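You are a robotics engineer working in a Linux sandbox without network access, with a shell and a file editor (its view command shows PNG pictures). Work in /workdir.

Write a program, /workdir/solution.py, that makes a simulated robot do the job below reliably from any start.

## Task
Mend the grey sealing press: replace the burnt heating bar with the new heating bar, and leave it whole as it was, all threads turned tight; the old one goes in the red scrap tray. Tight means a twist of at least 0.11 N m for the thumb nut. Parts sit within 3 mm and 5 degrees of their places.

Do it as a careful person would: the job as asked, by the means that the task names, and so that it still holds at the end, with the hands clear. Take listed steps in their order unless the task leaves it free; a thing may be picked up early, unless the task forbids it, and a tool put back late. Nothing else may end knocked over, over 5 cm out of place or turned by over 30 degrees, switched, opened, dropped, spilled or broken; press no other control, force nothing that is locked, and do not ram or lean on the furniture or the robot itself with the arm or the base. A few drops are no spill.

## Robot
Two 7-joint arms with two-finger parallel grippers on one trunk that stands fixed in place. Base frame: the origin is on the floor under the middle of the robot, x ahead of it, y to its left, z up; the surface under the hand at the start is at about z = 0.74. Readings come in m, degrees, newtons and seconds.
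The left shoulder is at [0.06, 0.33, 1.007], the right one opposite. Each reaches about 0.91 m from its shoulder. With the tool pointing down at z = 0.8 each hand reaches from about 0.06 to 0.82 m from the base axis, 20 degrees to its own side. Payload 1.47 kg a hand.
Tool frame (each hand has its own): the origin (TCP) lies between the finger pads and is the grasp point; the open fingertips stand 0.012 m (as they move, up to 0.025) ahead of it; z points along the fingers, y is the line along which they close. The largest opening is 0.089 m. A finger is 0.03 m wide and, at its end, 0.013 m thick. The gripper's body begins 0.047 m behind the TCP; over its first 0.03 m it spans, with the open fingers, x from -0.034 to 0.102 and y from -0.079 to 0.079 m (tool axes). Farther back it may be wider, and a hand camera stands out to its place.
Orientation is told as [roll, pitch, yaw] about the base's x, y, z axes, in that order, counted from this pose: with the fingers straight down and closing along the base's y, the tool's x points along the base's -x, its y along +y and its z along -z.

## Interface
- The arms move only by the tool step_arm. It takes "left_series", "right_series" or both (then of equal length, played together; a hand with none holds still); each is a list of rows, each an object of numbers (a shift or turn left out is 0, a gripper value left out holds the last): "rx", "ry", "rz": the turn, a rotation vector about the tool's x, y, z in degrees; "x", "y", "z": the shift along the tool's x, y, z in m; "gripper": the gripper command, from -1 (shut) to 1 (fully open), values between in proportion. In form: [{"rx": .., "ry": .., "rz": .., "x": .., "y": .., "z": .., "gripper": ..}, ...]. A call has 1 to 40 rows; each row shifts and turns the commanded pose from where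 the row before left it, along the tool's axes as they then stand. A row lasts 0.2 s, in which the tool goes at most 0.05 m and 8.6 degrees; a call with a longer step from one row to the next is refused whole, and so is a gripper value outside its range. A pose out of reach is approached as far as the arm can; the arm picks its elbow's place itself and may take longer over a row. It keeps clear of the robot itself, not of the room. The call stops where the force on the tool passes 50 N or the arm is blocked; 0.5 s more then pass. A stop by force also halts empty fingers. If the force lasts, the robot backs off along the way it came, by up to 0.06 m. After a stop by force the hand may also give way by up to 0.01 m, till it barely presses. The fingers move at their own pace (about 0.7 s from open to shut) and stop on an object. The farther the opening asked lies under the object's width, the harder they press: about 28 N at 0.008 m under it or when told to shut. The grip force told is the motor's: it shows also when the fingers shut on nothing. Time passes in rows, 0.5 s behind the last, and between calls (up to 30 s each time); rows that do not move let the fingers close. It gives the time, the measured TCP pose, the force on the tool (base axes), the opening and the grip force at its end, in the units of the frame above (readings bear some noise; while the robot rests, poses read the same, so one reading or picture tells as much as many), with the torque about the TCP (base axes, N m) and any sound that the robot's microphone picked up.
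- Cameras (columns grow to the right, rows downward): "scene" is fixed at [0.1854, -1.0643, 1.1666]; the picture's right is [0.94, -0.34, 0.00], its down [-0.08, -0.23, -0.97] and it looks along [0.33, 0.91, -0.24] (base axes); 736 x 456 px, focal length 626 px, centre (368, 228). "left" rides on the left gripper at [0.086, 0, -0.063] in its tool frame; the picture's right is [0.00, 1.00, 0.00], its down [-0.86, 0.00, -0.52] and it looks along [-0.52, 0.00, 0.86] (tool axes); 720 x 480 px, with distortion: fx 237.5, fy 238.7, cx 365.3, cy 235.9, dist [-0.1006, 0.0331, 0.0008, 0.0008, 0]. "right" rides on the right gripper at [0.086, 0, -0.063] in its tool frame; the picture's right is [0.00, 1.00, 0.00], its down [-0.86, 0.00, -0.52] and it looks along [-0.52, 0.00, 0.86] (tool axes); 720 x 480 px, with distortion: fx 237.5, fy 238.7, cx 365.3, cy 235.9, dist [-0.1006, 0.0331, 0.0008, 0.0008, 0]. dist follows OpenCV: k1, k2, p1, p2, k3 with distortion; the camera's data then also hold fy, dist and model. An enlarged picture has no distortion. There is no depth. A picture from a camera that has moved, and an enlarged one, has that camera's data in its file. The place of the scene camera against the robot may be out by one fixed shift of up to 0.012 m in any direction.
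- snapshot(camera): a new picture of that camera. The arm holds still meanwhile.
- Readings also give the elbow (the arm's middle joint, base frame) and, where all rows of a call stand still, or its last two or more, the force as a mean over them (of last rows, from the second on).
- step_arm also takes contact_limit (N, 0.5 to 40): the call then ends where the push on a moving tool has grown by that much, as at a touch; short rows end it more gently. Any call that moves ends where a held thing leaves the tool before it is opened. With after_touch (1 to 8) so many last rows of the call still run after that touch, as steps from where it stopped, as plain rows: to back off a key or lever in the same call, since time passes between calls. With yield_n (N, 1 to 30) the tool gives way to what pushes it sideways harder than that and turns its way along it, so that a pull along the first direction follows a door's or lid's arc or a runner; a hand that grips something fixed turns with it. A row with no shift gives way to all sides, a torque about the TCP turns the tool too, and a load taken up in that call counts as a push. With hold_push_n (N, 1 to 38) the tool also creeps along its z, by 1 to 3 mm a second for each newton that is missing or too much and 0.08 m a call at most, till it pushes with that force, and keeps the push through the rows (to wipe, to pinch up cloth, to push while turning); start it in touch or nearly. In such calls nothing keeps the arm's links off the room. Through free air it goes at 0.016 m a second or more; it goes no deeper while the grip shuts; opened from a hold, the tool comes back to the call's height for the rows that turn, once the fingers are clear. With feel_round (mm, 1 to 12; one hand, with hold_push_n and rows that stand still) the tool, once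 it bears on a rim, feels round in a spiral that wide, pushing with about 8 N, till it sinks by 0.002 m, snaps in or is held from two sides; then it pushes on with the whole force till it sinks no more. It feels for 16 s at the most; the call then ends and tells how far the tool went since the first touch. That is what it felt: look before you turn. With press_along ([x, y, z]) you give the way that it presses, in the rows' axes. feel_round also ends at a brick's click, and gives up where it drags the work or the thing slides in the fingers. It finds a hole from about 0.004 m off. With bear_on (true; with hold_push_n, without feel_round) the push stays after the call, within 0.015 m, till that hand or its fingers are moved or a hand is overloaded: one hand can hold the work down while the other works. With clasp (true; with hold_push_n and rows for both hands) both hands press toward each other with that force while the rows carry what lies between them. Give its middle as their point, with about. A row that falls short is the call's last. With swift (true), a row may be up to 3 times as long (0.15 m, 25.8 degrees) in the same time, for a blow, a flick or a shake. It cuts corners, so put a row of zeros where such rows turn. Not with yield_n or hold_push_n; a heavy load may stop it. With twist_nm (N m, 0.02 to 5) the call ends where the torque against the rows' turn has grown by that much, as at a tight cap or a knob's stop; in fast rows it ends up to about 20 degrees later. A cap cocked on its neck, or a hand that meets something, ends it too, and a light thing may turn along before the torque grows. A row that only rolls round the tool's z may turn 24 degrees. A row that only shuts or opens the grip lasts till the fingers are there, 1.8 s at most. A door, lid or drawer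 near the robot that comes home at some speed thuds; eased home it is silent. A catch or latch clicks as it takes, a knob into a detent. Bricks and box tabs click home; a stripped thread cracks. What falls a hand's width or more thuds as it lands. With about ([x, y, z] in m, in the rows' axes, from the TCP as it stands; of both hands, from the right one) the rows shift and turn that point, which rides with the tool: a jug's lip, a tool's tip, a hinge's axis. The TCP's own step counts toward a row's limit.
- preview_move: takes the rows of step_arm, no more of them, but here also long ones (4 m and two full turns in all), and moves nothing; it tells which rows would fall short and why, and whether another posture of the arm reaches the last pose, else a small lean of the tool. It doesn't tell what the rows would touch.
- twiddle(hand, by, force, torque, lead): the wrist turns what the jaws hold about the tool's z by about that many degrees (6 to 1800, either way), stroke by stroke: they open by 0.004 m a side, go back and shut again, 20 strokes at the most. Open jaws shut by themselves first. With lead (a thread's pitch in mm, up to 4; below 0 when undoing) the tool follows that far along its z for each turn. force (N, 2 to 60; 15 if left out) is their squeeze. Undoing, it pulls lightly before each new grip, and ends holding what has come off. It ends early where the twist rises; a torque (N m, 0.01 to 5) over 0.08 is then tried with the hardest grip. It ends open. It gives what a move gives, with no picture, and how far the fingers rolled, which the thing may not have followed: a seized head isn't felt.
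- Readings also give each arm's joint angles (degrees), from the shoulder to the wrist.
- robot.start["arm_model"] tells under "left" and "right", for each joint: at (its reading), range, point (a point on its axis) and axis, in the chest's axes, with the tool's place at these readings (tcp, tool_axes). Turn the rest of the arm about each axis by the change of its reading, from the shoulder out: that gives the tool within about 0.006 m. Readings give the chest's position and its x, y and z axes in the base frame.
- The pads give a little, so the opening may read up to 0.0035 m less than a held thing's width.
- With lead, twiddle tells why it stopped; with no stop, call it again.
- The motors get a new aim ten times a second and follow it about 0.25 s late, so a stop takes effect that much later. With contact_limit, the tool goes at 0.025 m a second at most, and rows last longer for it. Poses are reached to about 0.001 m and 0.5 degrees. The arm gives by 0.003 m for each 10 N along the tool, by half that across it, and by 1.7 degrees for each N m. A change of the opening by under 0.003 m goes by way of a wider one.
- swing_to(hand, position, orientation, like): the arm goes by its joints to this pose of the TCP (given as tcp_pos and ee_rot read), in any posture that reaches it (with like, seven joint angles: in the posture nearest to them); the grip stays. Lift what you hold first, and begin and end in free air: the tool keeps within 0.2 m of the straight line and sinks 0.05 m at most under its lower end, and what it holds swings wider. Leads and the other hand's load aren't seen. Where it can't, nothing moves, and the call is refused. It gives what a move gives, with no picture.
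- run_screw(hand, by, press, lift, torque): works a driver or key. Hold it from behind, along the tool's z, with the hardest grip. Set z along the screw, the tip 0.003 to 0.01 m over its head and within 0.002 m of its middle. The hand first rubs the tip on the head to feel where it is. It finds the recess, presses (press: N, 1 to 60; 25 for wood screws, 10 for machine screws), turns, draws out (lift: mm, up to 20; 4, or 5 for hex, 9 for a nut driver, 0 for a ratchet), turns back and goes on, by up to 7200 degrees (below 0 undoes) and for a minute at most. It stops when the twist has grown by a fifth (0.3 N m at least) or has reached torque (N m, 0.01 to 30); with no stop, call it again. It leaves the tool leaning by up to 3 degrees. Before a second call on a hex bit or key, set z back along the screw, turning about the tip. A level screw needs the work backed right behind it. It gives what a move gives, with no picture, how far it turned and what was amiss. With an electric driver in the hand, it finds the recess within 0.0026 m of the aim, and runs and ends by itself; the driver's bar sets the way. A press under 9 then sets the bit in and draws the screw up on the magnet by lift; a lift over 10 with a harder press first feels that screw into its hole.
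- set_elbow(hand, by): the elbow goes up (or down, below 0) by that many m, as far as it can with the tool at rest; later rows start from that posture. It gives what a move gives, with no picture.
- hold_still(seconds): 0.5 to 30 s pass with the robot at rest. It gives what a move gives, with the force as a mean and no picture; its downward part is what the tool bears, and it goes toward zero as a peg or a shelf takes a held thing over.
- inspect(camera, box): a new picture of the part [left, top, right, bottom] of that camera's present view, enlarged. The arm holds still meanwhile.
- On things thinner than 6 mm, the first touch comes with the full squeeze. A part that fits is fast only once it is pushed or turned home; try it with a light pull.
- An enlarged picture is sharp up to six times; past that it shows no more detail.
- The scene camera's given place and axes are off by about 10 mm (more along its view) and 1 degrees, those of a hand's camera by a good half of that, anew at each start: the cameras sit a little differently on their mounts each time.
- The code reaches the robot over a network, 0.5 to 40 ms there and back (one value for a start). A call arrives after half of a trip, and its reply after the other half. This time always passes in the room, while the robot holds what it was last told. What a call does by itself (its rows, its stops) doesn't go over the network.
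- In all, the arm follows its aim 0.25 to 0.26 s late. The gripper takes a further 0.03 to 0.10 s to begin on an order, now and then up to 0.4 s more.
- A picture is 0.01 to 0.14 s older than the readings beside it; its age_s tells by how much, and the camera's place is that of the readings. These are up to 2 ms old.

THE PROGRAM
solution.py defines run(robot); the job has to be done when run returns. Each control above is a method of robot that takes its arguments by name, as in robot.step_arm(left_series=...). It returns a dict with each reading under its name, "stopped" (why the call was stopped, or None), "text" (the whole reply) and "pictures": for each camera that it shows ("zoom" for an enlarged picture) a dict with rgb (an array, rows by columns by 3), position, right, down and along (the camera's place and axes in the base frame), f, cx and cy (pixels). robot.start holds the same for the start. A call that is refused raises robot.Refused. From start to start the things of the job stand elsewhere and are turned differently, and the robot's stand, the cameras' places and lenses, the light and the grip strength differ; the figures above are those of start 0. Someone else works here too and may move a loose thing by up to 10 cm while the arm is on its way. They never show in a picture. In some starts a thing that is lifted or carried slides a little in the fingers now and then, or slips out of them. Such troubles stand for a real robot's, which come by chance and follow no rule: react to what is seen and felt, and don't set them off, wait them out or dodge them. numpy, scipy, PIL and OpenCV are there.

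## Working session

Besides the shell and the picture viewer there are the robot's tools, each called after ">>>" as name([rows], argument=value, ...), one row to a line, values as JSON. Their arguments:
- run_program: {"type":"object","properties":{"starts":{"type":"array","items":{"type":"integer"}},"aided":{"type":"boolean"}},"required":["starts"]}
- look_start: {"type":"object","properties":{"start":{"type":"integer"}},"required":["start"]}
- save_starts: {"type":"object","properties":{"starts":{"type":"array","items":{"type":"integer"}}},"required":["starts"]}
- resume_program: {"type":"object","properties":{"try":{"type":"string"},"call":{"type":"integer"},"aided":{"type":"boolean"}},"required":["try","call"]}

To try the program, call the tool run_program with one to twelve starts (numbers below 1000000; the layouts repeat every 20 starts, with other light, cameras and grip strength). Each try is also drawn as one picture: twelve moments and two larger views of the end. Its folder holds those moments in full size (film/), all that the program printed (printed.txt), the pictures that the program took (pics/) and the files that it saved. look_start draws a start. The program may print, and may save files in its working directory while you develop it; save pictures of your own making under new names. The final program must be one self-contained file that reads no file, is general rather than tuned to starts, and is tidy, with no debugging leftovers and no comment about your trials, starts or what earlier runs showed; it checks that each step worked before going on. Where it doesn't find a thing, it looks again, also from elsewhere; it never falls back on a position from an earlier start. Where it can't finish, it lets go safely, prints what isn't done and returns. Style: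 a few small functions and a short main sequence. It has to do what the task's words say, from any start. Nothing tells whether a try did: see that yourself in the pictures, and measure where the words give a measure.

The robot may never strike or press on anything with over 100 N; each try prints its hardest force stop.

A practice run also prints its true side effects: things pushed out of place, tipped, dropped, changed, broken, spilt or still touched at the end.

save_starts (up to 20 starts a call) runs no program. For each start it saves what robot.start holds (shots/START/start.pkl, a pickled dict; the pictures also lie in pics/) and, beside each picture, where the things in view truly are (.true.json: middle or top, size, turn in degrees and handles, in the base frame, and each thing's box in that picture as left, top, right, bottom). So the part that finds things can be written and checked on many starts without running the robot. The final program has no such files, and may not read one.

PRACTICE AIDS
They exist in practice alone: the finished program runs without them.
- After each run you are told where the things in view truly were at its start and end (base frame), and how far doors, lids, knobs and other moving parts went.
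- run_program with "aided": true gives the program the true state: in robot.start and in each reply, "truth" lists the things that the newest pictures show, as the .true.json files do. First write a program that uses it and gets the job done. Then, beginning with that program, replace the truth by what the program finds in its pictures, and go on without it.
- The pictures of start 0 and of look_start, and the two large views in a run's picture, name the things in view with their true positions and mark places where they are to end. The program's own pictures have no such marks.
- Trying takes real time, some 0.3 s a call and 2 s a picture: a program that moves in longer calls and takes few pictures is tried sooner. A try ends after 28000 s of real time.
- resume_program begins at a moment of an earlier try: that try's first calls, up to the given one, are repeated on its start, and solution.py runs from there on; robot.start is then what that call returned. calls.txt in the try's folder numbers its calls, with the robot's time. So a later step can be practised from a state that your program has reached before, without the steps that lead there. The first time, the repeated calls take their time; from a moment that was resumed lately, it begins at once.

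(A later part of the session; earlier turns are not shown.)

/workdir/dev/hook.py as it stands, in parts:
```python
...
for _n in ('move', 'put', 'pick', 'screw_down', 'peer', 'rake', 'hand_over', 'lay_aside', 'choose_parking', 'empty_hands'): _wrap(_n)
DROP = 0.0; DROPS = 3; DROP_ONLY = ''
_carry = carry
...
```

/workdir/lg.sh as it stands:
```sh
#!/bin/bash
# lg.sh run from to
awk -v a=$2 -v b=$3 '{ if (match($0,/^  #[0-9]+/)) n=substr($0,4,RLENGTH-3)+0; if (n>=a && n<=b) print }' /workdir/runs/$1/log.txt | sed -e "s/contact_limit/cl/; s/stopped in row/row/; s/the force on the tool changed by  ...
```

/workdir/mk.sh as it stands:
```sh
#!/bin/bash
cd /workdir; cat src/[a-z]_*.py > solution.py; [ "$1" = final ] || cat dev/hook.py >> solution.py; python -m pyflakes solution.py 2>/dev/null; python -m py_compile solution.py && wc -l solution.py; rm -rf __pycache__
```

```bash
cd /workdir; sed -n 139,146p src_023/e_job.py; grep -h "STEP move" runs/019_start1*/log.txt | grep "press arm" | head; grep -n "def carry" -A22 src_023/e_job.py
```

```text
    value, frame = best_frame(((yaw_of(start) + yaw, score(pose(yaw=yaw)) - abs(yaw) / 2000) for yaw in range(-110, 111, 5)), TABLE)
    if value == -np.inf:
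        raise Trouble(f"there is no room to lay the {part.name} down")
    return frame


# ---------------------------------------------------------------- handling things
STEP move #18 t=8.2 ['press arm', '[ 596. -410.  740.] [  0.   0. 174.]']
STEP move #773 t=1081.1 ['press arm', 'press', '[ 0.  0. 12.] [0. 0. 0.]']
STEP move #18 t=8.1 ['press arm', '[ 538. -362.  740.] [  0.   0. 175.]']
STEP move #749 t=1033.2 ['press arm', 'press', '[ 0.  0. 12.] [0. 0. 0.]']
STEP move #799 t=1134.0 ['press arm', 'press', '[ 0.  0. 12.] [0. 0. 0.]']
STEP move #832 t=1177.1 ['press arm', 'press', '[ 0.  0. 12.] [0. 0. 0.]']
STEP move #899 t=1296.2 ['press arm', 'press', '[ 0.  0. 12.] [0. 0. 0.]']
STEP move #965 t=1423.0 ['press arm', 'press', '[ 0.  0. 12.] [0. 0. 0.]']
STEP move #1034 t=1556.3 ['press arm', 'press', '[ 0.  0. 12.] [0. 0. 0.]']
STEP move #18 t=9.3 ['press arm', '[ 576. -410.  740.] [  0.   0. 175.]']
259:def carry(bench, hand, target):
260-    """Take the held part to above a pose of the hand, no higher than it needs to clear what lies on the way."""
261-    path = [hand.aim]
262-    for station in hand.route(target):
263-        path += stages(path[-1], station, 0.02, 7)
264-    floors = np.pad([floor_under(bench, hand.part, at @ hand.held) for at in path], 1, "edge")
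265-    floors = np.max([floors[:-2], floors[1:-1], floors[2:]], axis=0)
266-    clearance = 0.012 + 0.12 * hand.part.shape.extent[1]
267-    hand.go(*(pose(z=floor + clearance - (at @ hand.held)[2, 3]) @ at for at, floor in zip(path, floors)), pace=0.025)
268-
269-
270-def put(bench, hand, goal, seated):
271-    """Lower the held part to a frame, by sight and then by touch, and let go of it there."""
272-    shape = hand.part.shape
273-    goal = min((goal @ turn for turn in shape.turns()),
274-               key=lambda frame: hand.strain(frame) + abs(hand.wind(frame) - hand.wind(hand.aim)) / 3000)
275-    clear = pose(z=0.035 if shape is ARM else 0.02)
276-    carry(bench, hand, goal @ np.linalg.inv(hand.held))
277-    hand.go(clear @ goal @ np.linalg.inv(hand.held), pace=0.01, contact_limit=6)
278-    if seated:
279-        views = hand.close_views(shape, hand.pose @ hand.held)
280-        frame = fit(shape.outlines, views, hand.pose @ hand.held, IN_FINGERS, 0.005)
281-        if agreement(shape.outlines, frame, views) > 0.2:
```

```bash
cd /workdir; sed -i 's/^DROP = 0.0; DROPS = 3/DROP = 0.25; DROPS = 2/' dev/hook.py; ./mk.sh; cp -r src src_024
```

```text
1308 solution.py
```

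>>> run_program(starts=[120,121,122,123,124,125,127,128,129,130], aided=true)

```text
start 120: the program ran to its end; ended at 881 s after 606 calls; force stops 0; side effects: none; picture: runs/024_start120/film.png
truly, at the start (base frame, m): grey press body middle [0.619, 0.068, 0.789], turned -82.0 degrees; new heating bar middle [0.484, 0.02, 0.756], turned -79.0 degrees; cloth cover middle [0.626, 0.049, 0.798], turned -82.0 degrees; press arm middle [0.624, 0.064, 0.827], turned -82.0 degrees; thumb nut middle [0.609, 0.164, 0.803], turned -82.0 degrees; thumb nut middle [0.643, -0.066, 0.803], turned -82.0 degrees; scrap tray top [0.567, -0.23, 0.744], turned 178.0 degrees; yellow sample cone middle [0.437, 0.315, 0.806], turned -90.0 degrees; blue sample cone middle [0.513, 0.315, 0.806], turned -90.0 degrees; red sample cone middle [0.589, 0.315, 0.806], turned -90.0 degrees; cone carrier middle [0.551, 0.315, 0.782], turned -90.0 degrees; card rest middle [0.484, 0.02, 0.746], turned -79.0 degrees; green sample cone middle [0.665, 0.315, 0.806], turned -90.0 degrees; red scrap tray middle [0.567, -0.23, 0.751], turned 178.0 degrees; toothpick pot middle [0.426, 0.47, 0.769], turned -90.0 degrees
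truly, at the end (base frame, m): grey press body middle [0.619, 0.069, 0.789], turned -82.0 degrees; new heating bar middle [0.484, 0.02, 0.756], turned -79.0 degrees; cloth cover middle [0.412, -0.059, 0.746], turned -91.0 degrees; press arm middle [0.579, -0.411, 0.762], turned -6.0 degrees; thumb nut middle [0.419, 0.153, 0.748], turned -30.0 degrees; thumb nut middle [0.54, -0.125, 0.748], turned -33.0 degrees; burnt heating bar middle [0.523, 0.123, 0.744], turned -82.0 degrees; scrap tray top [0.567, -0.23, 0.744], turned 178.0 degrees; yellow sample cone middle [0.437, 0.315, 0.806], turned -90.0 degrees; toothpick pot middle [0.426, 0.47, 0.769], turned -90.0 degrees; blue sample cone middle [0.513, 0.315, 0.806], turned -90.0 degrees; green t-shirt middle [0.406, -0.585, 0.762]; red sample cone middle [0.589, 0.315, 0.806], turned -90.0 degrees; cone carrier middle [0.551, 0.315, 0.782], turned -90.0 degrees; stand plinth middle [0.587, 0.53, 0.752], turned -90.0 degrees; green sample cone middle [0.665, 0.315, 0.806], turned -90.0 degrees
[#326] INJECTED DROP after row 7
[#327] the burnt heating bar slipped out of the right hand; trying again
[#330] the right hand fell short: out of reach; trying again
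[#416] the burnt heating bar slipped out of the left hand; trying again
[#529] the fingers met something on their way down; trying again
[#564] the fingers met something on their way down; trying again
[#600] The press is not mended: the fingers met something on their way down.

start 121: the program ran to its end; ended at 1106 s after 800 calls; force stops 0; side effects: none; picture: runs/024_start121/film.png
truly, at the start (base frame, m): grey press body middle [0.537, 0.102, 0.789], turned -77.0 degrees; new heating bar middle [0.385, 0.078, 0.756], turned -96.0 degrees; cloth cover middle [0.546, 0.083, 0.798], turned -77.0 degrees; press arm middle [0.542, 0.098, 0.827], turned -77.0 degrees; thumb nut middle [0.52, 0.196, 0.803], turned -77.0 degrees; thumb nut middle [0.572, -0.03, 0.803], turned -77.0 degrees; scrap tray top [0.496, -0.171, 0.744], turned 162.0 degrees; blue sample cone middle [0.463, 0.365, 0.806], turned -90.0 degrees; yellow sample cone middle [0.387, 0.365, 0.806], turned -90.0 degrees; red sample cone middle [0.539, 0.365, 0.806], turned -90.0 degrees; cone carrier middle [0.501, 0.365, 0.782], turned -90.0 degrees; green sample cone middle [0.615, 0.365, 0.806], turned -90.0 degrees; toothpick pot middle [0.376, 0.52, 0.769], turned -90.0 degrees; card rest middle [0.385, 0.078, 0.746], turned -96.0 degrees; red scrap tray middle [0.496, -0.171, 0.751], turned 162.0 degrees; stand plinth middle [0.537, 0.58, 0.752], turned -90.0 degrees
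truly, at the end (base frame, m): grey press body middle [0.536, 0.101, 0.789], turned -77.0 degrees; new heating bar middle [0.545, 0.082, 0.796], turned -77.0 degrees; cloth cover middle [0.545, 0.082, 0.798], turned -77.0 degrees; press arm middle [0.542, 0.097, 0.827], turned -77.0 degrees; thumb nut middle [0.519, 0.195, 0.803], turned -113.0 degrees; thumb nut middle [0.57, -0.031, 0.803], turned -58.0 degrees; burnt heating bar middle [0.497, -0.172, 0.748], turned -18.0 degrees; scrap tray top [0.496, -0.171, 0.744], turned 162.0 degrees; yellow sample cone middle [0.387, 0.365, 0.806], turned -90.0 degrees; blue sample cone middle [0.463, 0.365, 0.806], turned -90.0 degrees; toothpick pot middle [0.376, 0.52, 0.769], turned -90.0 degrees; red sample cone middle [0.539, 0.365, 0.806], turned -90.0 degrees; green t-shirt middle [0.356, -0.535, 0.762]; cone carrier middle [0.501, 0.365, 0.782], turned -90.0 degrees; green sample cone middle [0.615, 0.365, 0.806], turned -90.0 degrees; stand plinth middle [0.537, 0.58, 0.752], turned -90.0 degrees
[#601] the fingers missed the thumb nut; trying again
[#797] The press is mended, and the burnt bar is in the scrap tray.

start 122: the program ran to its end; ended at 85 s after 63 calls; force stops 0; side effects: spare arm is still touched; picture: runs/024_start122/film.png
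truly, at the start (base frame, m): grey press body middle [0.614, -0.05, 0.789], turned -105.0 degrees; new heating bar middle [0.47, 0.267, 0.756], turned -112.0 degrees; cloth cover middle [0.613, -0.07, 0.798], turned -105.0 degrees; press arm middle [0.617, -0.056, 0.827], turned -105.0 degrees; thumb nut middle [0.643, 0.042, 0.803], turned -105.0 degrees; thumb nut middle [0.582, -0.182, 0.803], turned -105.0 degrees; scrap tray top [0.46, -0.033, 0.744], turned -87.0 degrees; red checked tea towel middle [0.643, -0.467, 0.759]; yellow sample cone middle [0.437, 0.415, 0.806], turned -90.0 degrees; card rest middle [0.47, 0.267, 0.746], turned -112.0 degrees; blue sample cone middle [0.513, 0.415, 0.806], turned -90.0 degrees; green t-shirt middle [0.406, -0.485, 0.762]; red sample cone middle [0.589, 0.415, 0.806], turned -90.0 degrees; red scrap tray middle [0.46, -0.033, 0.751], turned -87.0 degrees; cone carrier middle [0.551, 0.415, 0.782], turned -90.0 degrees; green sample cone middle [0.665, 0.415, 0.806], turned -90.0 degrees
truly, at the end (base frame, m): grey press body middle [0.614, -0.05, 0.789], turned -105.0 degrees; new heating bar middle [0.47, 0.267, 0.756], turned -112.0 degrees; cloth cover middle [0.613, -0.07, 0.798], turned -105.0 degrees; press arm middle [0.369, -0.463, 1.049], turned 120.0 degrees; thumb nut middle [0.643, 0.042, 0.803], turned -105.0 degrees; thumb nut middle [0.582, -0.182, 0.803], turned -105.0 degrees; scrap tray top [0.46, -0.033, 0.744], turned -87.0 degrees; yellow sample cone middle [0.437, 0.415, 0.806], turned -90.0 degrees; blue sample cone middle [0.513, 0.415, 0.806], turned -90.0 degrees; green t-shirt middle [0.406, -0.485, 0.762]; toothpick pot middle [0.426, 0.57, 0.769], turned -90.0 degrees; red sample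 cone middle [0.589, 0.415, 0.806], turned -90.0 degrees; cone carrier middle [0.551, 0.415, 0.782], turned -90.0 degrees; card rest middle [0.47, 0.267, 0.746], turned -112.0 degrees; green sample cone middle [0.665, 0.415, 0.806], turned -90.0 degrees; red checked tea towel middle [0.643, -0.467, 0.759]
[#39] the right hand fell short: out of reach; trying again
[#43] it found no way there; nothing moved; trying again
[#45] it found no way there; nothing moved; trying again
[#47] it found no way there; nothing moved; trying again
[#49] it found no way there; nothing moved; trying again
[#51] The press is not mended: it found no way there; nothing moved.
[#53] it found no way there; nothing moved; trying again
[#55] it found no way there; nothing moved; trying again
[#57] it found no way there; nothing moved; trying again
[#59] it found no way there; nothing moved; trying again
[#61] it found no way there; nothing moved; trying again
[#63] The hands are not clear: it found no way there; nothing moved.

start 123: the program ran to its end; ended at 1594 s after 1032 calls; force stops 0; side effects: none; picture: runs/024_start123/film.png
truly, at the start (base frame, m): grey press body middle [0.615, -0.041, 0.789], turned -88.0 degrees; new heating bar middle [0.474, 0.069, 0.756], turned -62.0 degrees; cloth cover middle [0.619, -0.061, 0.798], turned -88.0 degrees; press arm middle [0.619, -0.046, 0.827], turned -88.0 degrees; thumb nut middle [0.616, 0.055, 0.803], turned -88.0 degrees; thumb nut middle [0.623, -0.177, 0.803], turned -88.0 degrees; scrap tray top [0.442, -0.162, 0.744], turned -59.0 degrees; blue sample cone middle [0.463, 0.315, 0.806], turned -90.0 degrees; yellow sample cone middle [0.387, 0.315, 0.806], turned -90.0 degrees; card rest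 middle [0.474, 0.069, 0.746], turned -62.0 degrees; red sample cone middle [0.539, 0.315, 0.806], turned -90.0 degrees; red scrap tray middle [0.442, -0.162, 0.751], turned -59.0 degrees; cone carrier middle [0.501, 0.315, 0.782], turned -90.0 degrees; green sample cone middle [0.615, 0.315, 0.806], turned -90.0 degrees; leaflet middle [0.785, -0.02, 0.873], turned -88.0 degrees; toothpick pot middle [0.376, 0.47, 0.769], turned -90.0 degrees
truly, at the end (base frame, m): grey press body middle [0.613, -0.042, 0.789], turned -88.0 degrees; new heating bar middle [0.618, -0.061, 0.796], turned -88.0 degrees; cloth cover middle [0.618, -0.061, 0.798], turned -88.0 degrees; press arm middle [0.618, -0.046, 0.827], turned -88.0 degrees; thumb nut middle [0.614, 0.054, 0.803], turned -61.0 degrees; thumb nut middle [0.621, -0.178, 0.803], turned -57.0 degrees; burnt heating bar middle [0.44, -0.16, 0.748], turned -56.0 degrees; scrap tray top [0.44, -0.159, 0.744], turned -56.0 degrees; yellow sample cone middle [0.387, 0.315, 0.806], turned -90.0 degrees; blue sample cone middle [0.463, 0.315, 0.806], turned -90.0 degrees; toothpick pot middle [0.376, 0.47, 0.769], turned -90.0 degrees; red sample cone middle [0.539, 0.315, 0.806], turned -90.0 degrees; green t-shirt middle [0.356, -0.585, 0.762]; cone carrier middle [0.501, 0.315, 0.782], turned -90.0 degrees; stand plinth middle [0.537, 0.53, 0.752], turned -90.0 degrees; green sample cone middle [0.615, 0.315, 0.806], turned -90.0 degrees
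[#38] INJECTED DROP after row 25
[#39] the press arm slipped out of the right hand; trying again
[#42] the right hand fell short: out of reach; trying again
[#108] INJECTED DROP after row 10
[#109] the press arm slipped out of the left hand; trying again
[#111] the left hand fell short: out of reach; trying again
[#1029] The press is mended, and the burnt bar is in the scrap tray.

start 124: the program ran to its end; ended at 1261 s after 878 calls; force stops 0; side effects: none; picture: runs/024_start124/film.png
truly, at the start (base frame, m): grey press body middle [0.612, 0.032, 0.789], turned -88.0 degrees; new heating bar middle [0.491, 0.153, 0.756], turned -75.0 degrees; cloth cover middle [0.616, 0.012, 0.798], turned -88.0 degrees; press arm middle [0.616, 0.027, 0.827], turned -88.0 degrees; thumb nut middle [0.612, 0.128, 0.803], turned -88.0 degrees; thumb nut middle [0.621, -0.104, 0.803], turned -88.0 degrees; scrap tray top [0.434, -0.154, 0.744], turned -90.0 degrees; yellow sample cone middle [0.437, 0.315, 0.806], turned -90.0 degrees; blue sample cone middle [0.513, 0.315, 0.806], turned -90.0 degrees; red sample cone middle [0.589, 0.315, 0.806], turned -90.0 degrees; red scrap tray middle [0.434, -0.154, 0.751], turned -90.0 degrees; cone carrier middle [0.551, 0.315, 0.782], turned -90.0 degrees; green sample cone middle [0.665, 0.315, 0.806], turned -90.0 degrees; card rest middle [0.491, 0.153, 0.746], turned -75.0 degrees; red checked tea towel middle [0.643, -0.567, 0.759]; leaflet middle [0.84, -0.043, 0.873], turned -92.0 degrees
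truly, at the end (base frame, m): grey press body middle [0.611, 0.032, 0.789], turned -88.0 degrees; new heating bar middle [0.616, 0.013, 0.796], turned -88.0 degrees; cloth cover middle [0.616, 0.013, 0.798], turned -88.0 degrees; press arm middle [0.615, 0.028, 0.827], turned -88.0 degrees; thumb nut middle [0.611, 0.128, 0.803], turned -59.0 degrees; thumb nut middle [0.62, -0.104, 0.803], turned -64.0 degrees; burnt heating bar middle [0.434, -0.154, 0.748], turned -90.0 degrees; scrap tray top [0.434, -0.154, 0.744], turned -90.0 degrees; yellow sample cone middle [0.437, 0.315, 0.806], turned -90.0 degrees; toothpick pot middle [0.426, 0.47, 0.769], turned -90.0 degrees; blue sample cone middle [0.513, 0.315, 0.806], turned -90.0 degrees; green t-shirt middle [0.406, -0.585, 0.762]; red sample cone middle [0.589, 0.315, 0.806], turned -90.0 degrees; cone carrier middle [0.551, 0.315, 0.782], turned -90.0 degrees; stand plinth middle [0.587, 0.53, 0.752], turned -90.0 degrees; green sample cone middle [0.665, 0.315, 0.806], turned -90.0 degrees
[#628] INJECTED DROP after row 11
[#629] the thumb nut slipped out of the left hand; trying again
[#631] the left hand fell short: out of reach; trying again
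[#665] INJECTED DROP after row 2
[#666] the thumb nut slipped out of the left hand; trying again
[#668] the left hand fell short: out of reach; trying again
[#875] The press is mended, and the burnt bar is in the scrap tray.

start 125: the program ran to its end; ended at 2206 s after 1607 calls; force stops 0; side effects: none; picture: runs/024_start125/film.png
truly, at the start (base frame, m): grey press body middle [0.61, 0.11, 0.789], turned -75.0 degrees; new heating bar middle [0.449, 0.296, 0.756], turned -111.0 degrees; cloth cover middle [0.619, 0.091, 0.798], turned -75.0 degrees; press arm middle [0.615, 0.106, 0.827], turned -75.0 degrees; thumb nut middle [0.589, 0.203, 0.803], turned -75.0 degrees; thumb nut middle [0.65, -0.021, 0.803], turned -75.0 degrees; scrap tray top [0.436, -0.017, 0.744], turned -101.0 degrees; red scrap tray middle [0.436, -0.017, 0.751], turned -101.0 degrees; card rest middle [0.449, 0.296, 0.746], turned -111.0 degrees; yellow sample cone middle [0.437, 0.465, 0.806], turned -90.0 degrees; blue sample cone middle [0.513, 0.465, 0.806], turned -90.0 degrees; red sample cone middle [0.589, 0.465, 0.806], turned -90.0 degrees; cone carrier middle [0.551, 0.465, 0.782], turned -90.0 degrees; green sample cone middle [0.665, 0.465, 0.806], turned -90.0 degrees
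truly, at the end (base frame, m): grey press body middle [0.61, 0.11, 0.789], turned -75.0 degrees; new heating bar middle [0.618, 0.092, 0.796], turned -75.0 degrees; cloth cover middle [0.619, 0.091, 0.798], turned -75.0 degrees; press arm middle [0.589, -0.261, 0.762], turned -8.0 degrees; thumb nut middle [0.589, 0.204, 0.803], turned 84.0 degrees; thumb nut middle [0.688, -0.226, 0.748], turned -8.0 degrees; scrap tray top [0.436, -0.017, 0.744], turned -101.0 degrees; yellow sample cone middle [0.437, 0.465, 0.806], turned -90.0 degrees; blue sample cone middle [0.513, 0.465, 0.806], turned -90.0 degrees; green t-shirt middle [0.406, -0.435, 0.762]; red sample cone middle [0.589, 0.465, 0.806], turned -90.0 degrees; cone carrier middle [0.551, 0.465, 0.782], turned -90.0 degrees; toothpick pot middle [0.426, 0.62, 0.769], turned -90.0 degrees; card rest middle [0.449, 0.296, 0.746], turned -111.0 degrees; green sample cone middle [0.665, 0.465, 0.806], turned -90.0 degrees; red checked tea towel middle [0.643, -0.417, 0.759]
[#141] INJECTED DROP after row 2
[#142] the thumb nut slipped out of the right hand; trying again
[#145] the right hand fell short: out of reach; trying again
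[#503] INJECTED DROP after row 7
[#504] the thumb nut slipped out of the right hand; trying again
[#507] the right hand fell short: out of reach; trying again
[#1037] the press is not to be found; trying again
[#1151] the press is not to be found; trying again
[#1265] the press is not to be found; trying again
[#1379] the press is not to be found; trying again
[#1491] the press is not to be found; trying again
[#1604] The press is not mended: the press is not to be found.

start 127: the program ran to its end; ended at 1246 s after 897 calls; force stops 0; side effects: none; picture: runs/024_start127/film.png
truly, at the start (base frame, m): grey press body middle [0.557, 0.016, 0.789], turned -92.0 degrees; new heating bar middle [0.408, 0.205, 0.756], turned -121.0 degrees; cloth cover middle [0.56, -0.004, 0.798], turned -92.0 degrees; press arm middle [0.561, 0.011, 0.827], turned -92.0 degrees; thumb nut middle [0.563, 0.112, 0.803], turned -92.0 degrees; thumb nut middle [0.557, -0.12, 0.803], turned -92.0 degrees; scrap tray top [0.416, -0.105, 0.744], turned -102.0 degrees; blue sample cone middle [0.463, 0.365, 0.806], turned -90.0 degrees; yellow sample cone middle [0.387, 0.365, 0.806], turned -90.0 degrees; red sample cone middle [0.539, 0.365, 0.806], turned -90.0 degrees; card rest middle [0.408, 0.205, 0.746], turned -121.0 degrees; green sample cone middle [0.615, 0.365, 0.806], turned -90.0 degrees; cone carrier middle [0.501, 0.365, 0.782], turned -90.0 degrees; red scrap tray middle [0.416, -0.105, 0.751], turned -102.0 degrees; leaflet middle [0.753, 0.017, 0.873], turned -87.0 degrees; toothpick pot middle [0.376, 0.52, 0.769], turned -90.0 degrees
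truly, at the end (base frame, m): grey press body middle [0.556, 0.015, 0.789], turned -91.0 degrees; new heating bar middle [0.56, -0.005, 0.796], turned -91.0 degrees; cloth cover middle [0.56, -0.004, 0.798], turned -91.0 degrees; press arm middle [0.56, 0.01, 0.827], turned -91.0 degrees; thumb nut middle [0.558, -0.121, 0.803], turned -140.0 degrees; thumb nut middle [0.562, 0.111, 0.803], turned -79.0 degrees; burnt heating bar middle [0.416, -0.107, 0.748], turned -103.0 degrees; scrap tray top [0.416, -0.106, 0.744], turned -103.0 degrees; yellow sample cone middle [0.387, 0.365, 0.806], turned -90.0 degrees; blue sample cone middle [0.463, 0.365, 0.806], turned -90.0 degrees; toothpick pot middle [0.376, 0.52, 0.769], turned -90.0 degrees; red sample cone middle [0.539, 0.365, 0.806], turned -90.0 degrees; green t-shirt middle [0.356, -0.535, 0.762]; cone carrier middle [0.501, 0.365, 0.782], turned -90.0 degrees; green sample cone middle [0.615, 0.365, 0.806], turned -90.0 degrees; stand plinth middle [0.537, 0.58, 0.752], turned -90.0 degrees
[#240] INJECTED DROP after row 9
[#241] the thumb nut slipped out of the left hand; trying again
[#243] the left hand fell short: out of reach; trying again
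[#294] INJECTED DROP after row 4
[#295] the thumb nut slipped out of the left hand; trying again
[#297] the left hand fell short: out of reach; trying again
[#894] The press is mended, and the burnt bar is in the scrap tray.

start 128: the program ran to its end; ended at 1304 s after 935 calls; force stops 0; side effects: none; picture: runs/024_start128/film.png
truly, at the start (base frame, m): grey press body middle [0.594, 0.074, 0.789], turned -75.0 degrees; new heating bar middle [0.433, 0.285, 0.756], turned -112.0 degrees; cloth cover middle [0.603, 0.056, 0.798], turned -75.0 degrees; press arm middle [0.599, 0.07, 0.827], turned -75.0 degrees; thumb nut middle [0.573, 0.168, 0.803], turned -75.0 degrees; thumb nut middle [0.633, -0.056, 0.803], turned -75.0 degrees; scrap tray top [0.432, 0.001, 0.744], turned -98.0 degrees; blue sample cone middle [0.513, 0.465, 0.806], turned -90.0 degrees; red sample cone middle [0.589, 0.465, 0.806], turned -90.0 degrees; yellow sample cone middle [0.437, 0.465, 0.806], turned -90.0 degrees; green sample cone middle [0.665, 0.465, 0.806], turned -90.0 degrees; cone carrier middle [0.551, 0.465, 0.782], turned -90.0 degrees; card rest middle [0.433, 0.285, 0.746], turned -112.0 degrees; red scrap tray middle [0.432, 0.001, 0.751], turned -98.0 degrees; toothpick pot middle [0.426, 0.62, 0.769], turned -90.0 degrees; green t-shirt middle [0.406, -0.435, 0.762]
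truly, at the end (base frame, m): grey press body middle [0.593, 0.074, 0.789], turned -75.0 degrees; new heating bar middle [0.603, 0.056, 0.796], turned -75.0 degrees; cloth cover middle [0.603, 0.055, 0.798], turned -75.0 degrees; press arm middle [0.598, 0.07, 0.827], turned -75.0 degrees; thumb nut middle [0.572, 0.168, 0.803], turned -54.0 degrees; thumb nut middle [0.633, -0.056, 0.803], turned -55.0 degrees; burnt heating bar middle [0.432, 0.001, 0.748], turned -98.0 degrees; scrap tray top [0.432, 0.001, 0.744], turned -98.0 degrees; yellow sample cone middle [0.437, 0.465, 0.806], turned -90.0 degrees; blue sample cone middle [0.513, 0.465, 0.806], turned -90.0 degrees; green t-shirt middle [0.406, -0.435, 0.762]; red sample cone middle [0.589, 0.465, 0.806], turned -90.0 degrees; cone carrier middle [0.551, 0.465, 0.782], turned -90.0 degrees; toothpick pot middle [0.426, 0.62, 0.769], turned -90.0 degrees; card rest middle [0.434, 0.285, 0.746], turned -113.0 degrees; green sample cone middle [0.665, 0.465, 0.806], turned -90.0 degrees
[#143] INJECTED DROP after row 4
[#144] the thumb nut slipped out of the right hand; trying again
[#147] the right hand fell short: out of reach; trying again
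[#452] INJECTED DROP after row 5
[#453] the cloth cover slipped out of the left hand; trying again
[#455] the left hand fell short: out of reach; trying again
[#932] The press is mended, and the burnt bar is in the scrap tray.

start 129: the program ran to its end; ended at 2139 s after 1380 calls; force stops 0; side effects: none; picture: runs/024_start129/film.png
truly, at the start (base frame, m): grey press body middle [0.625, 0.0, 0.789], turned -72.0 degrees; new heating bar middle [0.46, 0.223, 0.756], turned -79.0 degrees; cloth cover middle [0.635, -0.018, 0.798], turned -72.0 degrees; press arm middle [0.631, -0.004, 0.827], turned -72.0 degrees; thumb nut middle [0.599, 0.092, 0.803], turned -72.0 degrees; thumb nut middle [0.672, -0.128, 0.803], turned -72.0 degrees; scrap tray top [0.464, -0.042, 0.744], turned -91.0 degrees; card rest middle [0.46, 0.223, 0.746], turned -79.0 degrees; yellow sample cone middle [0.437, 0.415, 0.806], turned -90.0 degrees; blue sample cone middle [0.513, 0.415, 0.806], turned -90.0 degrees; red scrap tray middle [0.464, -0.042, 0.751], turned -91.0 degrees; red sample cone middle [0.589, 0.415, 0.806], turned -90.0 degrees; cone carrier middle [0.551, 0.415, 0.782], turned -90.0 degrees; green sample cone middle [0.665, 0.415, 0.806], turned -90.0 degrees; green t-shirt middle [0.406, -0.485, 0.762]
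truly, at the end (base frame, m): grey press body middle [0.628, 0.002, 0.789], turned -72.0 degrees; new heating bar middle [0.559, 0.038, 0.747], turned -69.0 degrees; cloth cover middle [0.566, -0.142, 0.746], turned -79.0 degrees; press arm middle [0.592, -0.309, 0.762], turned -9.0 degrees; thumb nut middle [0.631, 0.252, 0.748], turned -70.0 degrees; thumb nut middle [0.547, -0.003, 0.748], turned -30.0 degrees; burnt heating bar middle [0.463, -0.042, 0.748], turned -91.0 degrees; scrap tray top [0.464, -0.042, 0.744], turned -91.0 degrees; yellow sample cone middle [0.437, 0.415, 0.806], turned -90.0 degrees; blue sample cone middle [0.513, 0.415, 0.806], turned -90.0 degrees; green t-shirt middle [0.406, -0.485, 0.762]; toothpick pot middle [0.426, 0.57, 0.769], turned -90.0 degrees; red sample cone middle [0.589, 0.415, 0.806], turned -90.0 degrees; cone carrier middle [0.551, 0.415, 0.782], turned -90.0 degrees; green sample cone middle [0.665, 0.415, 0.806], turned -90.0 degrees; card rest middle [0.459, 0.223, 0.746], turned -79.0 degrees
[#141] the thumb nut slipped out of the right hand; trying again
[#197] INJECTED DROP after row 13
[#198] the thumb nut slipped out of the right hand; trying again
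[#201] the right hand fell short: out of reach; trying again
[#390] the cloth cover slipped out of the right hand; trying again
[#408] the fingers missed the cloth cover; trying again
[#534] INJECTED DROP after row 11
[#535] the new heating bar slipped out of the left hand; trying again
[#537] the left hand fell short: out of reach; trying again
[#786] the new heating bar is not in its place; trying again
[#999] the new heating bar is not in its place; trying again
[#1160] the fingers missed the new heating bar; trying again
[#1377] The press is not mended: the new heating bar is not in its place.

start 130: the program ran to its end; ended at 2266 s after 1597 calls; force stops 2, the hardest at 50 N; side effects: none; picture: runs/024_start130/film.png
truly, at the start (base frame, m): grey press body middle [0.541, -0.009, 0.789], turned -88.0 degrees; new heating bar middle [0.378, 0.194, 0.756], turned -103.0 degrees; cloth cover middle [0.545, -0.029, 0.798], turned -88.0 degrees; press arm middle [0.545, -0.014, 0.827], turned -88.0 degrees; thumb nut middle [0.542, 0.087, 0.803], turned -88.0 degrees; thumb nut middle [0.548, -0.145, 0.803], turned -88.0 degrees; scrap tray top [0.399, -0.106, 0.744], turned -82.0 degrees; yellow sample cone middle [0.387, 0.365, 0.806], turned -90.0 degrees; blue sample cone middle [0.463, 0.365, 0.806], turned -90.0 degrees; red sample cone middle [0.539, 0.365, 0.806], turned -90.0 degrees; card rest middle [0.378, 0.194, 0.746], turned -103.0 degrees; cone carrier middle [0.501, 0.365, 0.782], turned -90.0 degrees; green sample cone middle [0.615, 0.365, 0.806], turned -90.0 degrees; red scrap tray middle [0.399, -0.106, 0.751], turned -82.0 degrees; leaflet middle [0.749, -0.009, 0.873], turned -79.0 degrees; toothpick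 pot middle [0.376, 0.52, 0.769], turned -90.0 degrees
truly, at the end (base frame, m): grey press body middle [0.541, -0.009, 0.789], turned -88.0 degrees; new heating bar middle [0.545, -0.029, 0.796], turned -89.0 degrees; cloth cover middle [0.464, 0.055, 0.746], turned -88.0 degrees; press arm middle [0.529, -0.362, 0.762], turned -5.0 degrees; thumb nut middle [0.4, 0.069, 0.748], turned -54.0 degrees; thumb nut middle [0.618, -0.237, 0.748], turned 86.0 degrees; burnt heating bar middle [0.397, -0.107, 0.748], turned -82.0 degrees; scrap tray top [0.398, -0.106, 0.744], turned -82.0 degrees; yellow sample cone middle [0.387, 0.365, 0.806], turned -90.0 degrees; blue sample cone middle [0.463, 0.365, 0.806], turned -90.0 degrees; toothpick pot middle [0.376, 0.52, 0.769], turned -90.0 degrees; red sample cone middle [0.539, 0.365, 0.806], turned -90.0 degrees; green t-shirt middle [0.356, -0.535, 0.762]; cone carrier middle [0.501, 0.365, 0.782], turned -90.0 degrees; green sample cone middle [0.615, 0.365, 0.806], turned -90.0 degrees; stand plinth middle [0.537, 0.58, 0.752], turned -90.0 degrees
[#251] INJECTED DROP after row 8
[#252] the thumb nut slipped out of the left hand; trying again
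[#254] the left hand fell short: out of reach; trying again
[#795] the cloth cover is not in its place; trying again
[#849] the left hand fell short: out of reach; trying again
[#1245] the cloth cover is not in its place; trying again
[#1337] INJECTED DROP after row 3
[#1338] the cloth cover slipped out of the left hand; trying again
[#1340] the left hand fell short: out of reach; trying again
[#1592] The press is not mended: the fingers missed the cloth cover.
```

```bash
cd /workdir; cat > ev.sh <<'E'
#!/bin/bash
# ev.sh run from to [width]: events only
./lg.sh $1 $2 $3 ${4:-200} | grep -v '^ #[0-9]* t=' | sed -e 's/^FIT [0-9]* //; s/moved \[[^]]*\] //; s/press arm/arm/g; s/thumb nut/nut/g; s/heating bar/bar/g; s/cloth cover/cover/g'
E
chmod +x ev.sh; ./lg.sh 024_start122 28 44 230; echo; ./lg.sh 024_start121 585 603
```

```text
 #29 t=44.0 r 34 p=[0.3611 -0.451 1.0598] r=[-0.1 0.1 -60.] F=[-0.2 -1.1 -0.1] Tz=-0.02 w=0.0891 q=[-18.7 -30.2 -2.4] 
 #30 t=51.5 r 34 p=[0.6122 -0.0698 0.902] r=[0.1 0. 74.7] F=[-0.1 -0.1 0.4] Tz=0.01 w=0.0891 q=[-114.7 -45. 122.2] 
 #31 t=52.6 r 1 g p=[0.612 -0.0696 0.9018] r=[0.1 0. 74.7] F=[0.8 -0.1 0.2] Tz=-0.01 w=0.051 q=[-114.7 -45. 122.2] 
 #32 t=54.6 r 4 {'cl': 10} p=[0.6118 -0.0703 0.8639] r=[0.1 0. 74.7] F=[-0.2 -0.2 -0.5] Tz=-0.01 w=0.051 q=[-114.6 -47.7 123.4] 
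 #33 t=55.4 r 1 p=[0.6118 -0.0703 0.8643] r=[0.1 0. 74.7] F=[0. 0.1 0.] Tz=-0.01 w=0.051 q=[-114.6 -47.6 123.4] 
 #34 t=56.1 r 1 p=[0.612 -0.0702 0.8633] r=[0.1 0. 74.7] F=[0.1 -0.2 0.8] Tz=0.02 w=0.051 q=[-114.6 -47.7 123.4] 
 #35 t=58.0 r 7 {'cl': 6} p=[0.6119 -0.0696 0.8383] r=[0.1 0. 74.8] F=[-0.5 0.1 1.1] Tz=0.03 w=0.051 q=[-114.9 -49.7 124.5] 
 #36 t=59.6 r 1 g p=[0.6121 -0.0698 0.8385] r=[0. 0. 74.7] F=[0.1 0.1 0.6] Tz=-0.01 w=0.0307 q=[-114.8 -49.7 124.4] 
 #37 t=61.5 r 7 {'cl': 14} p=[0.6123 -0.0695 0.8586] r=[0. 0. 74.8] F=[0.2 0.4 -2.4] Tz=0.0 w=0.0307 q=[-115. -47.7 124.3] 
STEP put #37 t=61.5 ['right', '[572. -314. 740.] [0. 0. 7.]']
 #38 t=70.1 r 40 p=[0.4999 -0.2262 0.8623] r=[-0.1 -0.1 -97.7] F=[0.1 0.3 -2.3] Tz=0.02 w=0.0307 q=[-115.2 -8.2 127.8] 
 #39 t=73.6 r 19 p=[0.4999 -0.3054 0.8106] r=[-1. -0.3 -0.8] F=[-0.3 0.5 -2.1] Tz=-0.01 w=0.0307 q=[-168.6 -9.3 172.2] ['right hand out of reach, approached as far as the arm can: row 15 (row 15: joint 3, 7 at its end (1 is at the
PRINT the right hand fell short: out of reach; trying again
STEP empty_hands #39 t=73.6 []
 #40 t=74.3 l 1 g p=[0.3601 0.4503 1.0602] r=[-0.1 -0.1 60.] F=[0.3 -0.4 0.6] Tz=-0.01 w=0.0888 q=[-19.8 -30.6 -1.5] 
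 #41 t=75.8 r 5 p=[0.4991 -0.3056 0.8999] r=[-1.1 -0.2 -0.9] F=[-0.7 0.2 -3.3] Tz=-0.03 w=0.0307 q=[-164. 1. 167.7] 
 #42 t=78.3 r 10 p=[0.3611 -0.4502 1.0604] r=[-0.4 0.3 -59.8] F=[0. -0.3 -2.] Tz=0.02 w=0.0307 q=[-149.7 40.2 143.3] 
PRINT it found no way there; nothing moved; trying again
STEP empty_hands #43 t=78.3 []
 #44 t=79.0 l 1 g p=[0.3601 0.4502 1.0602] r=[-0.1 -0.1 60.] F=[0.7 0. -0.6] Tz=-0.03 w=0.0888 q=[-19.8 -30.6 -1.5] 
PRINT it found no way there; nothing moved; trying again
STEP empty_hands #45 t=79.0 []

 #586 t=780.0 l 2 p=[0.5504 0.0541 0.8996] r=[0.1 0.3 102.9] F=[-0.1 -0.2 0.6] Tz=0.06 w=0.0889 q=[20.9 21.4 9.5] 
FIT 61 COVER flat [544.7 81.6 792.] [-0. 0. 102.7] moved [-0.3 0.2 -0.] agree [1.0, 1.0] [([0.545, 0.082, 0.798], -77.0, 0)]
FIT 62 COVER flat [544.7 81.6 792.] [-0. 0. 102.7] moved [-0. -0. -0.] agree [1.0, 1.0] [([0.545, 0.082, 0.798], -77.0, 0)]
 #590 t=783.9 l 6 p=[0.593 0.2587 0.9004] r=[0.2 0. 84.8] F=[0.5 0.7 -0.4] Tz=0.01 w=0.0889 q=[2.6 16.7 5.5] 
 #593 t=786.6 l 2 p=[0.6528 0.2548 0.9] r=[0.2 0. 84.8] F=[-0.4 -0.2 -0.1] Tz=-0.01 w=0.0889 q=[2.9 28.1 5.3] 
FIT 63 NUT loose [648.4 198.7 740.5] [0.1 -0.3 75.] moved [0.1 -0. 0.5] agree [0.89] [([0.649, 0.199, 0.748], -87.0, 0), ([0.57, -0.031, 0.803], -58.0, 0)]
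FIT 64 NUT flat [648.4 198.7 740.] [0. -0. 75.] moved [0. -0. 0.] agree [0.91] [([0.649, 0.199, 0.748], -87.0, 0), ([0.57, -0.031, 0.803], -58.0, 0)]
STEP pick #595 t=787.6 ['left', 'thumb nut [648.4 198.7 740.] [0. -0. 75.]', '[648.4 198.7 771.5] [-0. -0. 85.]']
 #596 t=788.7 l 2 p=[0.6485 0.1981 0.9] r=[0.2 -0.1 84.8] F=[0.5 0.1 -0.6] Tz=0.03 w=0.0889 q=[7.4 29.3 6.7] 
 #597 t=789.8 l 1 g p=[0.6484 0.1981 0.8998] r=[0.2 -0.1 84.8] F=[0.5 0.5 -0.8] Tz=-0.01 w=0.0418 q=[7.3 29.3 6.7] 
 #598 t=794.5 l 11 {'cl': 10} p=[0.6494 0.1987 0.7971] r=[-0.2 0.2 85.3] F=[-0.2 -0.5 -0.1] Tz=-0.01 w=0.0418 q=[7.2 37. 6.4] 
 #599 t=795.3 l 1 p=[0.6492 0.1987 0.7969] r=[-0.1 0.2 85.3] F=[0. 0.1 -0.3] Tz=0.0 w=0.0418 q=[7.2 37. 6.4] 
 #600 t=797.2 l 7 {'cl': 6} p=[0.6491 0.1987 0.7717] r=[-0.1 0.2 85.3] F=[0.1 -0.6 0.8] Tz=-0.02 w=0.0418 q=[7.3 39.6 6.2] 
 #601 t=798.3 l 1 g p=[0.6488 0.1988 0.7715] r=[-0.1 0.2 85.3] F=[0. 0.5 -0.1] Tz=0.01 w=0.0001 q=[7.3 39.6 6.2] 
PRINT the fingers missed the thumb nut; trying again
STEP empty_hands #601 t=798.3 []
 #602 t=799.2 l 1 g p=[0.6488 0.1988 0.7715] r=[-0.1 0.2 85.3] F=[-0.2 0.7 -0.6] Tz=0.01 w=0.0247 q=[7.3 39.6 6.2] 
 #603 t=801.9 l 7 p=[0.6487 0.1988 0.8999] r=[-0.1 0.2 85.3] F=[-0.6 0.6 -0.1] Tz=0.02 w=0.0247 q=[8.1 29. 5.5] 
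```

```bash
cd /workdir; ./ev.sh 024_start120 327 565
```

```text
PRINT the burnt bar slipped out of the right hand; trying again
STEP empty_hands #327 t=486.5 []
PRINT the right hand fell short: out of reach; trying again
STEP empty_hands #330 t=489.7 []
STEP move #333 t=492.6 ['burnt bar [527.9 52. 801.2] [-0.2 0. 98.1]']
OLD_BAR loose [523.6 52.8 801.9] [-0.2 0.2 94.] agree [0.23, 0.23] [([0.532, 0.052, 0.744], -82.0, 0)]
SEARCH burnt bar [52, 53] 0.45 None [532 52 740] 96 | 0.41 None [530 52 744] 96 | 0.22 None [580 190 792] 36
OLD_BAR loose [531.5 52.2 739.4] [0.1 0.3 97.6] agree [1.0, 1.0] [([0.532, 0.052, 0.744], -82.0, 0)]
OLD_BAR flat [531.4 52.4 740.] [0. -0. 97.6] agree [1.0, 1.0] [([0.532, 0.052, 0.744], -82.0, 0)]
TRAY loose [567.3 -229.9 739.9] [0.3 0.2 178.] agree [1.0, 1.0] [([0.567, -0.23, 0.751], 178.0, 0)]
TRAY flat [567.4 -229.8 740.] [0. 0. 178.] agree [1.0, 1.0] [([0.567, -0.23, 0.751], 178.0, 0)]
OLD_BAR loose [531.3 52.4 740.] [-0. -0.2 97.7] agree [1.0, 1.0] [([0.532, 0.052, 0.744], -82.0, 0)]
OLD_BAR flat [531.2 52.5 740.] [0. -0. 97.7] agree [1.0, 1.0] [([0.532, 0.052, 0.744], -82.0, 0)]
STEP rake #372 t=532.1 ['burnt bar [531.2 52.5 740.] [0. -0. 97.7]']
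OLD_BAR loose [520.9 72.5 740.] [-0.1 -0. 97.4] agree [1.0, 1.0] [([0.521, 0.073, 0.744], -83.0, 0)]
OLD_BAR flat [520.8 72.6 740.] [-0. -0. 97.4] agree [1.0, 1.0] [([0.521, 0.073, 0.744], -83.0, 0)]
TRAY loose [567.1 -230.2 740.1] [0.3 0. 178.] agree [0.95, 1.0] [([0.567, -0.23, 0.751], 178.0, 0)]
TRAY flat [567.2 -230.2 740.] [0. 0. 178.] agree [0.95, 1.0] [([0.567, -0.23, 0.751], 178.0, 0)]
 #399 SWING right [-20.6, -30.6, -1.0, 130.0, -0.4, 80.5, -141.6] [0.3598, -0.4503, 1.0599]
OLD_BAR loose [520.7 72.3 739.3] [0. 0.2 97.4] agree [1.0, 1.0] [([0.521, 0.073, 0.744], -83.0, 0)]
OLD_BAR flat [520.6 72.5 740.] [0. -0. 97.5] agree [1.0, 1.0] [([0.521, 0.073, 0.744], -83.0, 0)]
STEP pick #407 t=584.1 ['left', 'burnt bar [520.6 72.5 740.] [0. -0. 97.5]', '[515.4 112.2 767.] [0. -0. 97.5]']
PRINT the burnt bar slipped out of the left hand; trying again
STEP empty_hands #416 t=606.1 []
STEP move #420 t=611.4 ['burnt bar [521.2 72.2 758.4] [0.1 -0.4 97.5]']
OLD_BAR loose [521.3 72. 739.2] [0. 0.3 97.2] agree [1.0, 1.0] [([0.521, 0.072, 0.744], -83.0, 0)]
OLD_BAR flat [521.2 72.3 740.] [-0. -0. 97.3] agree [1.0, 1.0] [([0.521, 0.072, 0.744], -83.0, 0)]
TRAY loose [567.2 -230. 739.9] [0.6 0.1 178.] agree [1.0, 1.0] [([0.567, -0.23, 0.751], 178.0, 0)]
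TRAY flat [567.3 -229.9 740.] [0. 0. 178.] agree [1.0, 1.0] [([0.567, -0.23, 0.751], 178.0, 0)]
 #439 SWING right [-21.0, -30.3, -0.6, 129.8, -0.3, 80.6, -141.5] [0.3603, -0.4503, 1.0597]
OLD_BAR loose [521.3 72.3 739.3] [-0. 0.2 97.3] agree [1.0, 1.0] [([0.521, 0.072, 0.744], -83.0, 0)]
OLD_BAR flat [521.2 72.4 740.] [0. -0. 97.3] agree [1.0, 1.0] [([0.521, 0.072, 0.744], -83.0, 0)]
STEP pick #447 t=641.4 ['left', 'burnt bar [521.2 72.4 740.] [0. -0. 97.3]', '[516.1 112.1 767.] [0. -0. 97.3]']
STEP lay_aside #456 t=661.7 ['left', 'burnt bar [521.2 72.4 740.] [0. -0. 97.3]']
STEP choose_parking #456 t=661.7 ['burnt bar [521.2 72.4 740.] [0. -0. 97.3]', '[521.1 73. 760.4] [0. 0. 97.3]']
PARK [534. 104. 740.] [0. 0. 97.3]
STEP put #456 t=661.7 ['left', '[534. 104. 740.] [0. 0. 97.3]']
OLD_BAR loose [532. 103.9 739.4] [-0.2 0.1 97.4] agree [1.0, 1.0] [([0.532, 0.104, 0.744], -83.0, 0)]
OLD_BAR flat [531.9 104. 740.] [-0. -0. 97.4] agree [1.0, 1.0] [([0.532, 0.104, 0.744], -83.0, 0)]
TRAY loose [567. -230. 739.8] [0.3 0.1 178.] agree [0.99, 1.0] [([0.567, -0.23, 0.751], 178.0, 0)]
TRAY flat [567. -229.9 740.] [0. 0. 178.] agree [1.0, 1.0] [([0.567, -0.23, 0.751], 178.0, 0)]
 #481 SWING right [-20.5, -30.4, -1.1, 129.9, -0.3, 80.6, -141.5] [0.3603, -0.4501, 1.0596]
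OLD_BAR loose [532. 103.9 739.6] [-0.1 0.2 97.4] agree [1.0, 1.0] [([0.532, 0.104, 0.744], -83.0, 0)]
OLD_BAR flat [531.9 104.1 740.] [-0. -0. 97.4] agree [1.0, 1.0] [([0.532, 0.104, 0.744], -83.0, 0)]
STEP rake #489 t=703.2 ['burnt bar [531.9 104.1 740.] [-0. -0. 97.4]']
OLD_BAR loose [522.9 123. 739.4] [-0.2 0.1 97.5] agree [1.0, 1.0] [([0.523, 0.123, 0.744], -82.0, 0)]
OLD_BAR flat [522.8 123.3 740.] [-0. -0. 97.5] agree [1.0, 1.0] [([0.523, 0.123, 0.744], -82.0, 0)]
TRAY loose [567.1 -230.1 740.] [0.3 0. 178.] agree [0.97, 1.0] [([0.567, -0.23, 0.751], 178.0, 0)]
TRAY flat [567.1 -230.1 740.] [0. 0. 178.] agree [0.97, 1.0] [([0.567, -0.23, 0.751], 178.0, 0)]
 #516 SWING right [-21.1, -30.5, -0.4, 129.8, -0.2, 80.7, -141.4] [0.3604, -0.4496, 1.0605]
OLD_BAR loose [523.1 123. 739.4] [-0.3 0.2 97.5] agree [1.0, 1.0] [([0.523, 0.123, 0.744], -82.0, 0)]
OLD_BAR flat [522.9 123.2 740.] [-0. -0. 97.5] agree [1.0, 1.0] [([0.523, 0.123, 0.744], -82.0, 0)]
STEP pick #524 t=757.7 ['right', 'burnt bar [522.9 123.2 740.] [-0. -0. 97.5]', '[522.9 123.2 767.] [-0. -0. 97.5]']
PRINT the fingers met something on their way down; trying again
STEP empty_hands #529 t=772.7 []
STEP move #533 t=777.5 ['burnt bar [522.9 123.2 740.] [-0. -0. 97.5]']
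OLD_BAR loose [522.9 123.2 739.9] [-0.2 -0. 97.5] agree [1.0, 1.0] [([0.523, 0.123, 0.744], -82.0, 0)]
OLD_BAR flat [522.8 123.2 740.] [-0. -0. 97.5] agree [1.0, 1.0] [([0.523, 0.123, 0.744], -82.0, 0)]
TRAY loose [567.2 -230. 739.9] [0.5 0.1 178.] agree [0.99, 1.0] [([0.567, -0.23, 0.751], 178.0, 0)]
TRAY flat [567.2 -229.9 740.] [0. 0. 178.] agree [0.99, 1.0] [([0.567, -0.23, 0.751], 178.0, 0)]
 #551 SWING right [-21.1, -30.6, -0.6, 129.9, -0.2, 80.5, -141.6] [0.3601, -0.4501, 1.0606]
OLD_BAR loose [522.8 123.3 740.] [-0.1 0. 97.5] agree [1.0, 1.0] [([0.523, 0.123, 0.744], -82.0, 0)]
OLD_BAR flat [522.7 123.3 740.] [-0. -0. 97.6] agree [1.0, 1.0] [([0.523, 0.123, 0.744], -82.0, 0)]
STEP pick #559 t=804.7 ['right', 'burnt bar [522.7 123.3 740.] [-0. -0. 97.6]', '[522.7 123.3 767.] [-0. -0. 97.6]']
PRINT the fingers met something on their way down; trying again
STEP empty_hands #564 t=820.0 []
```

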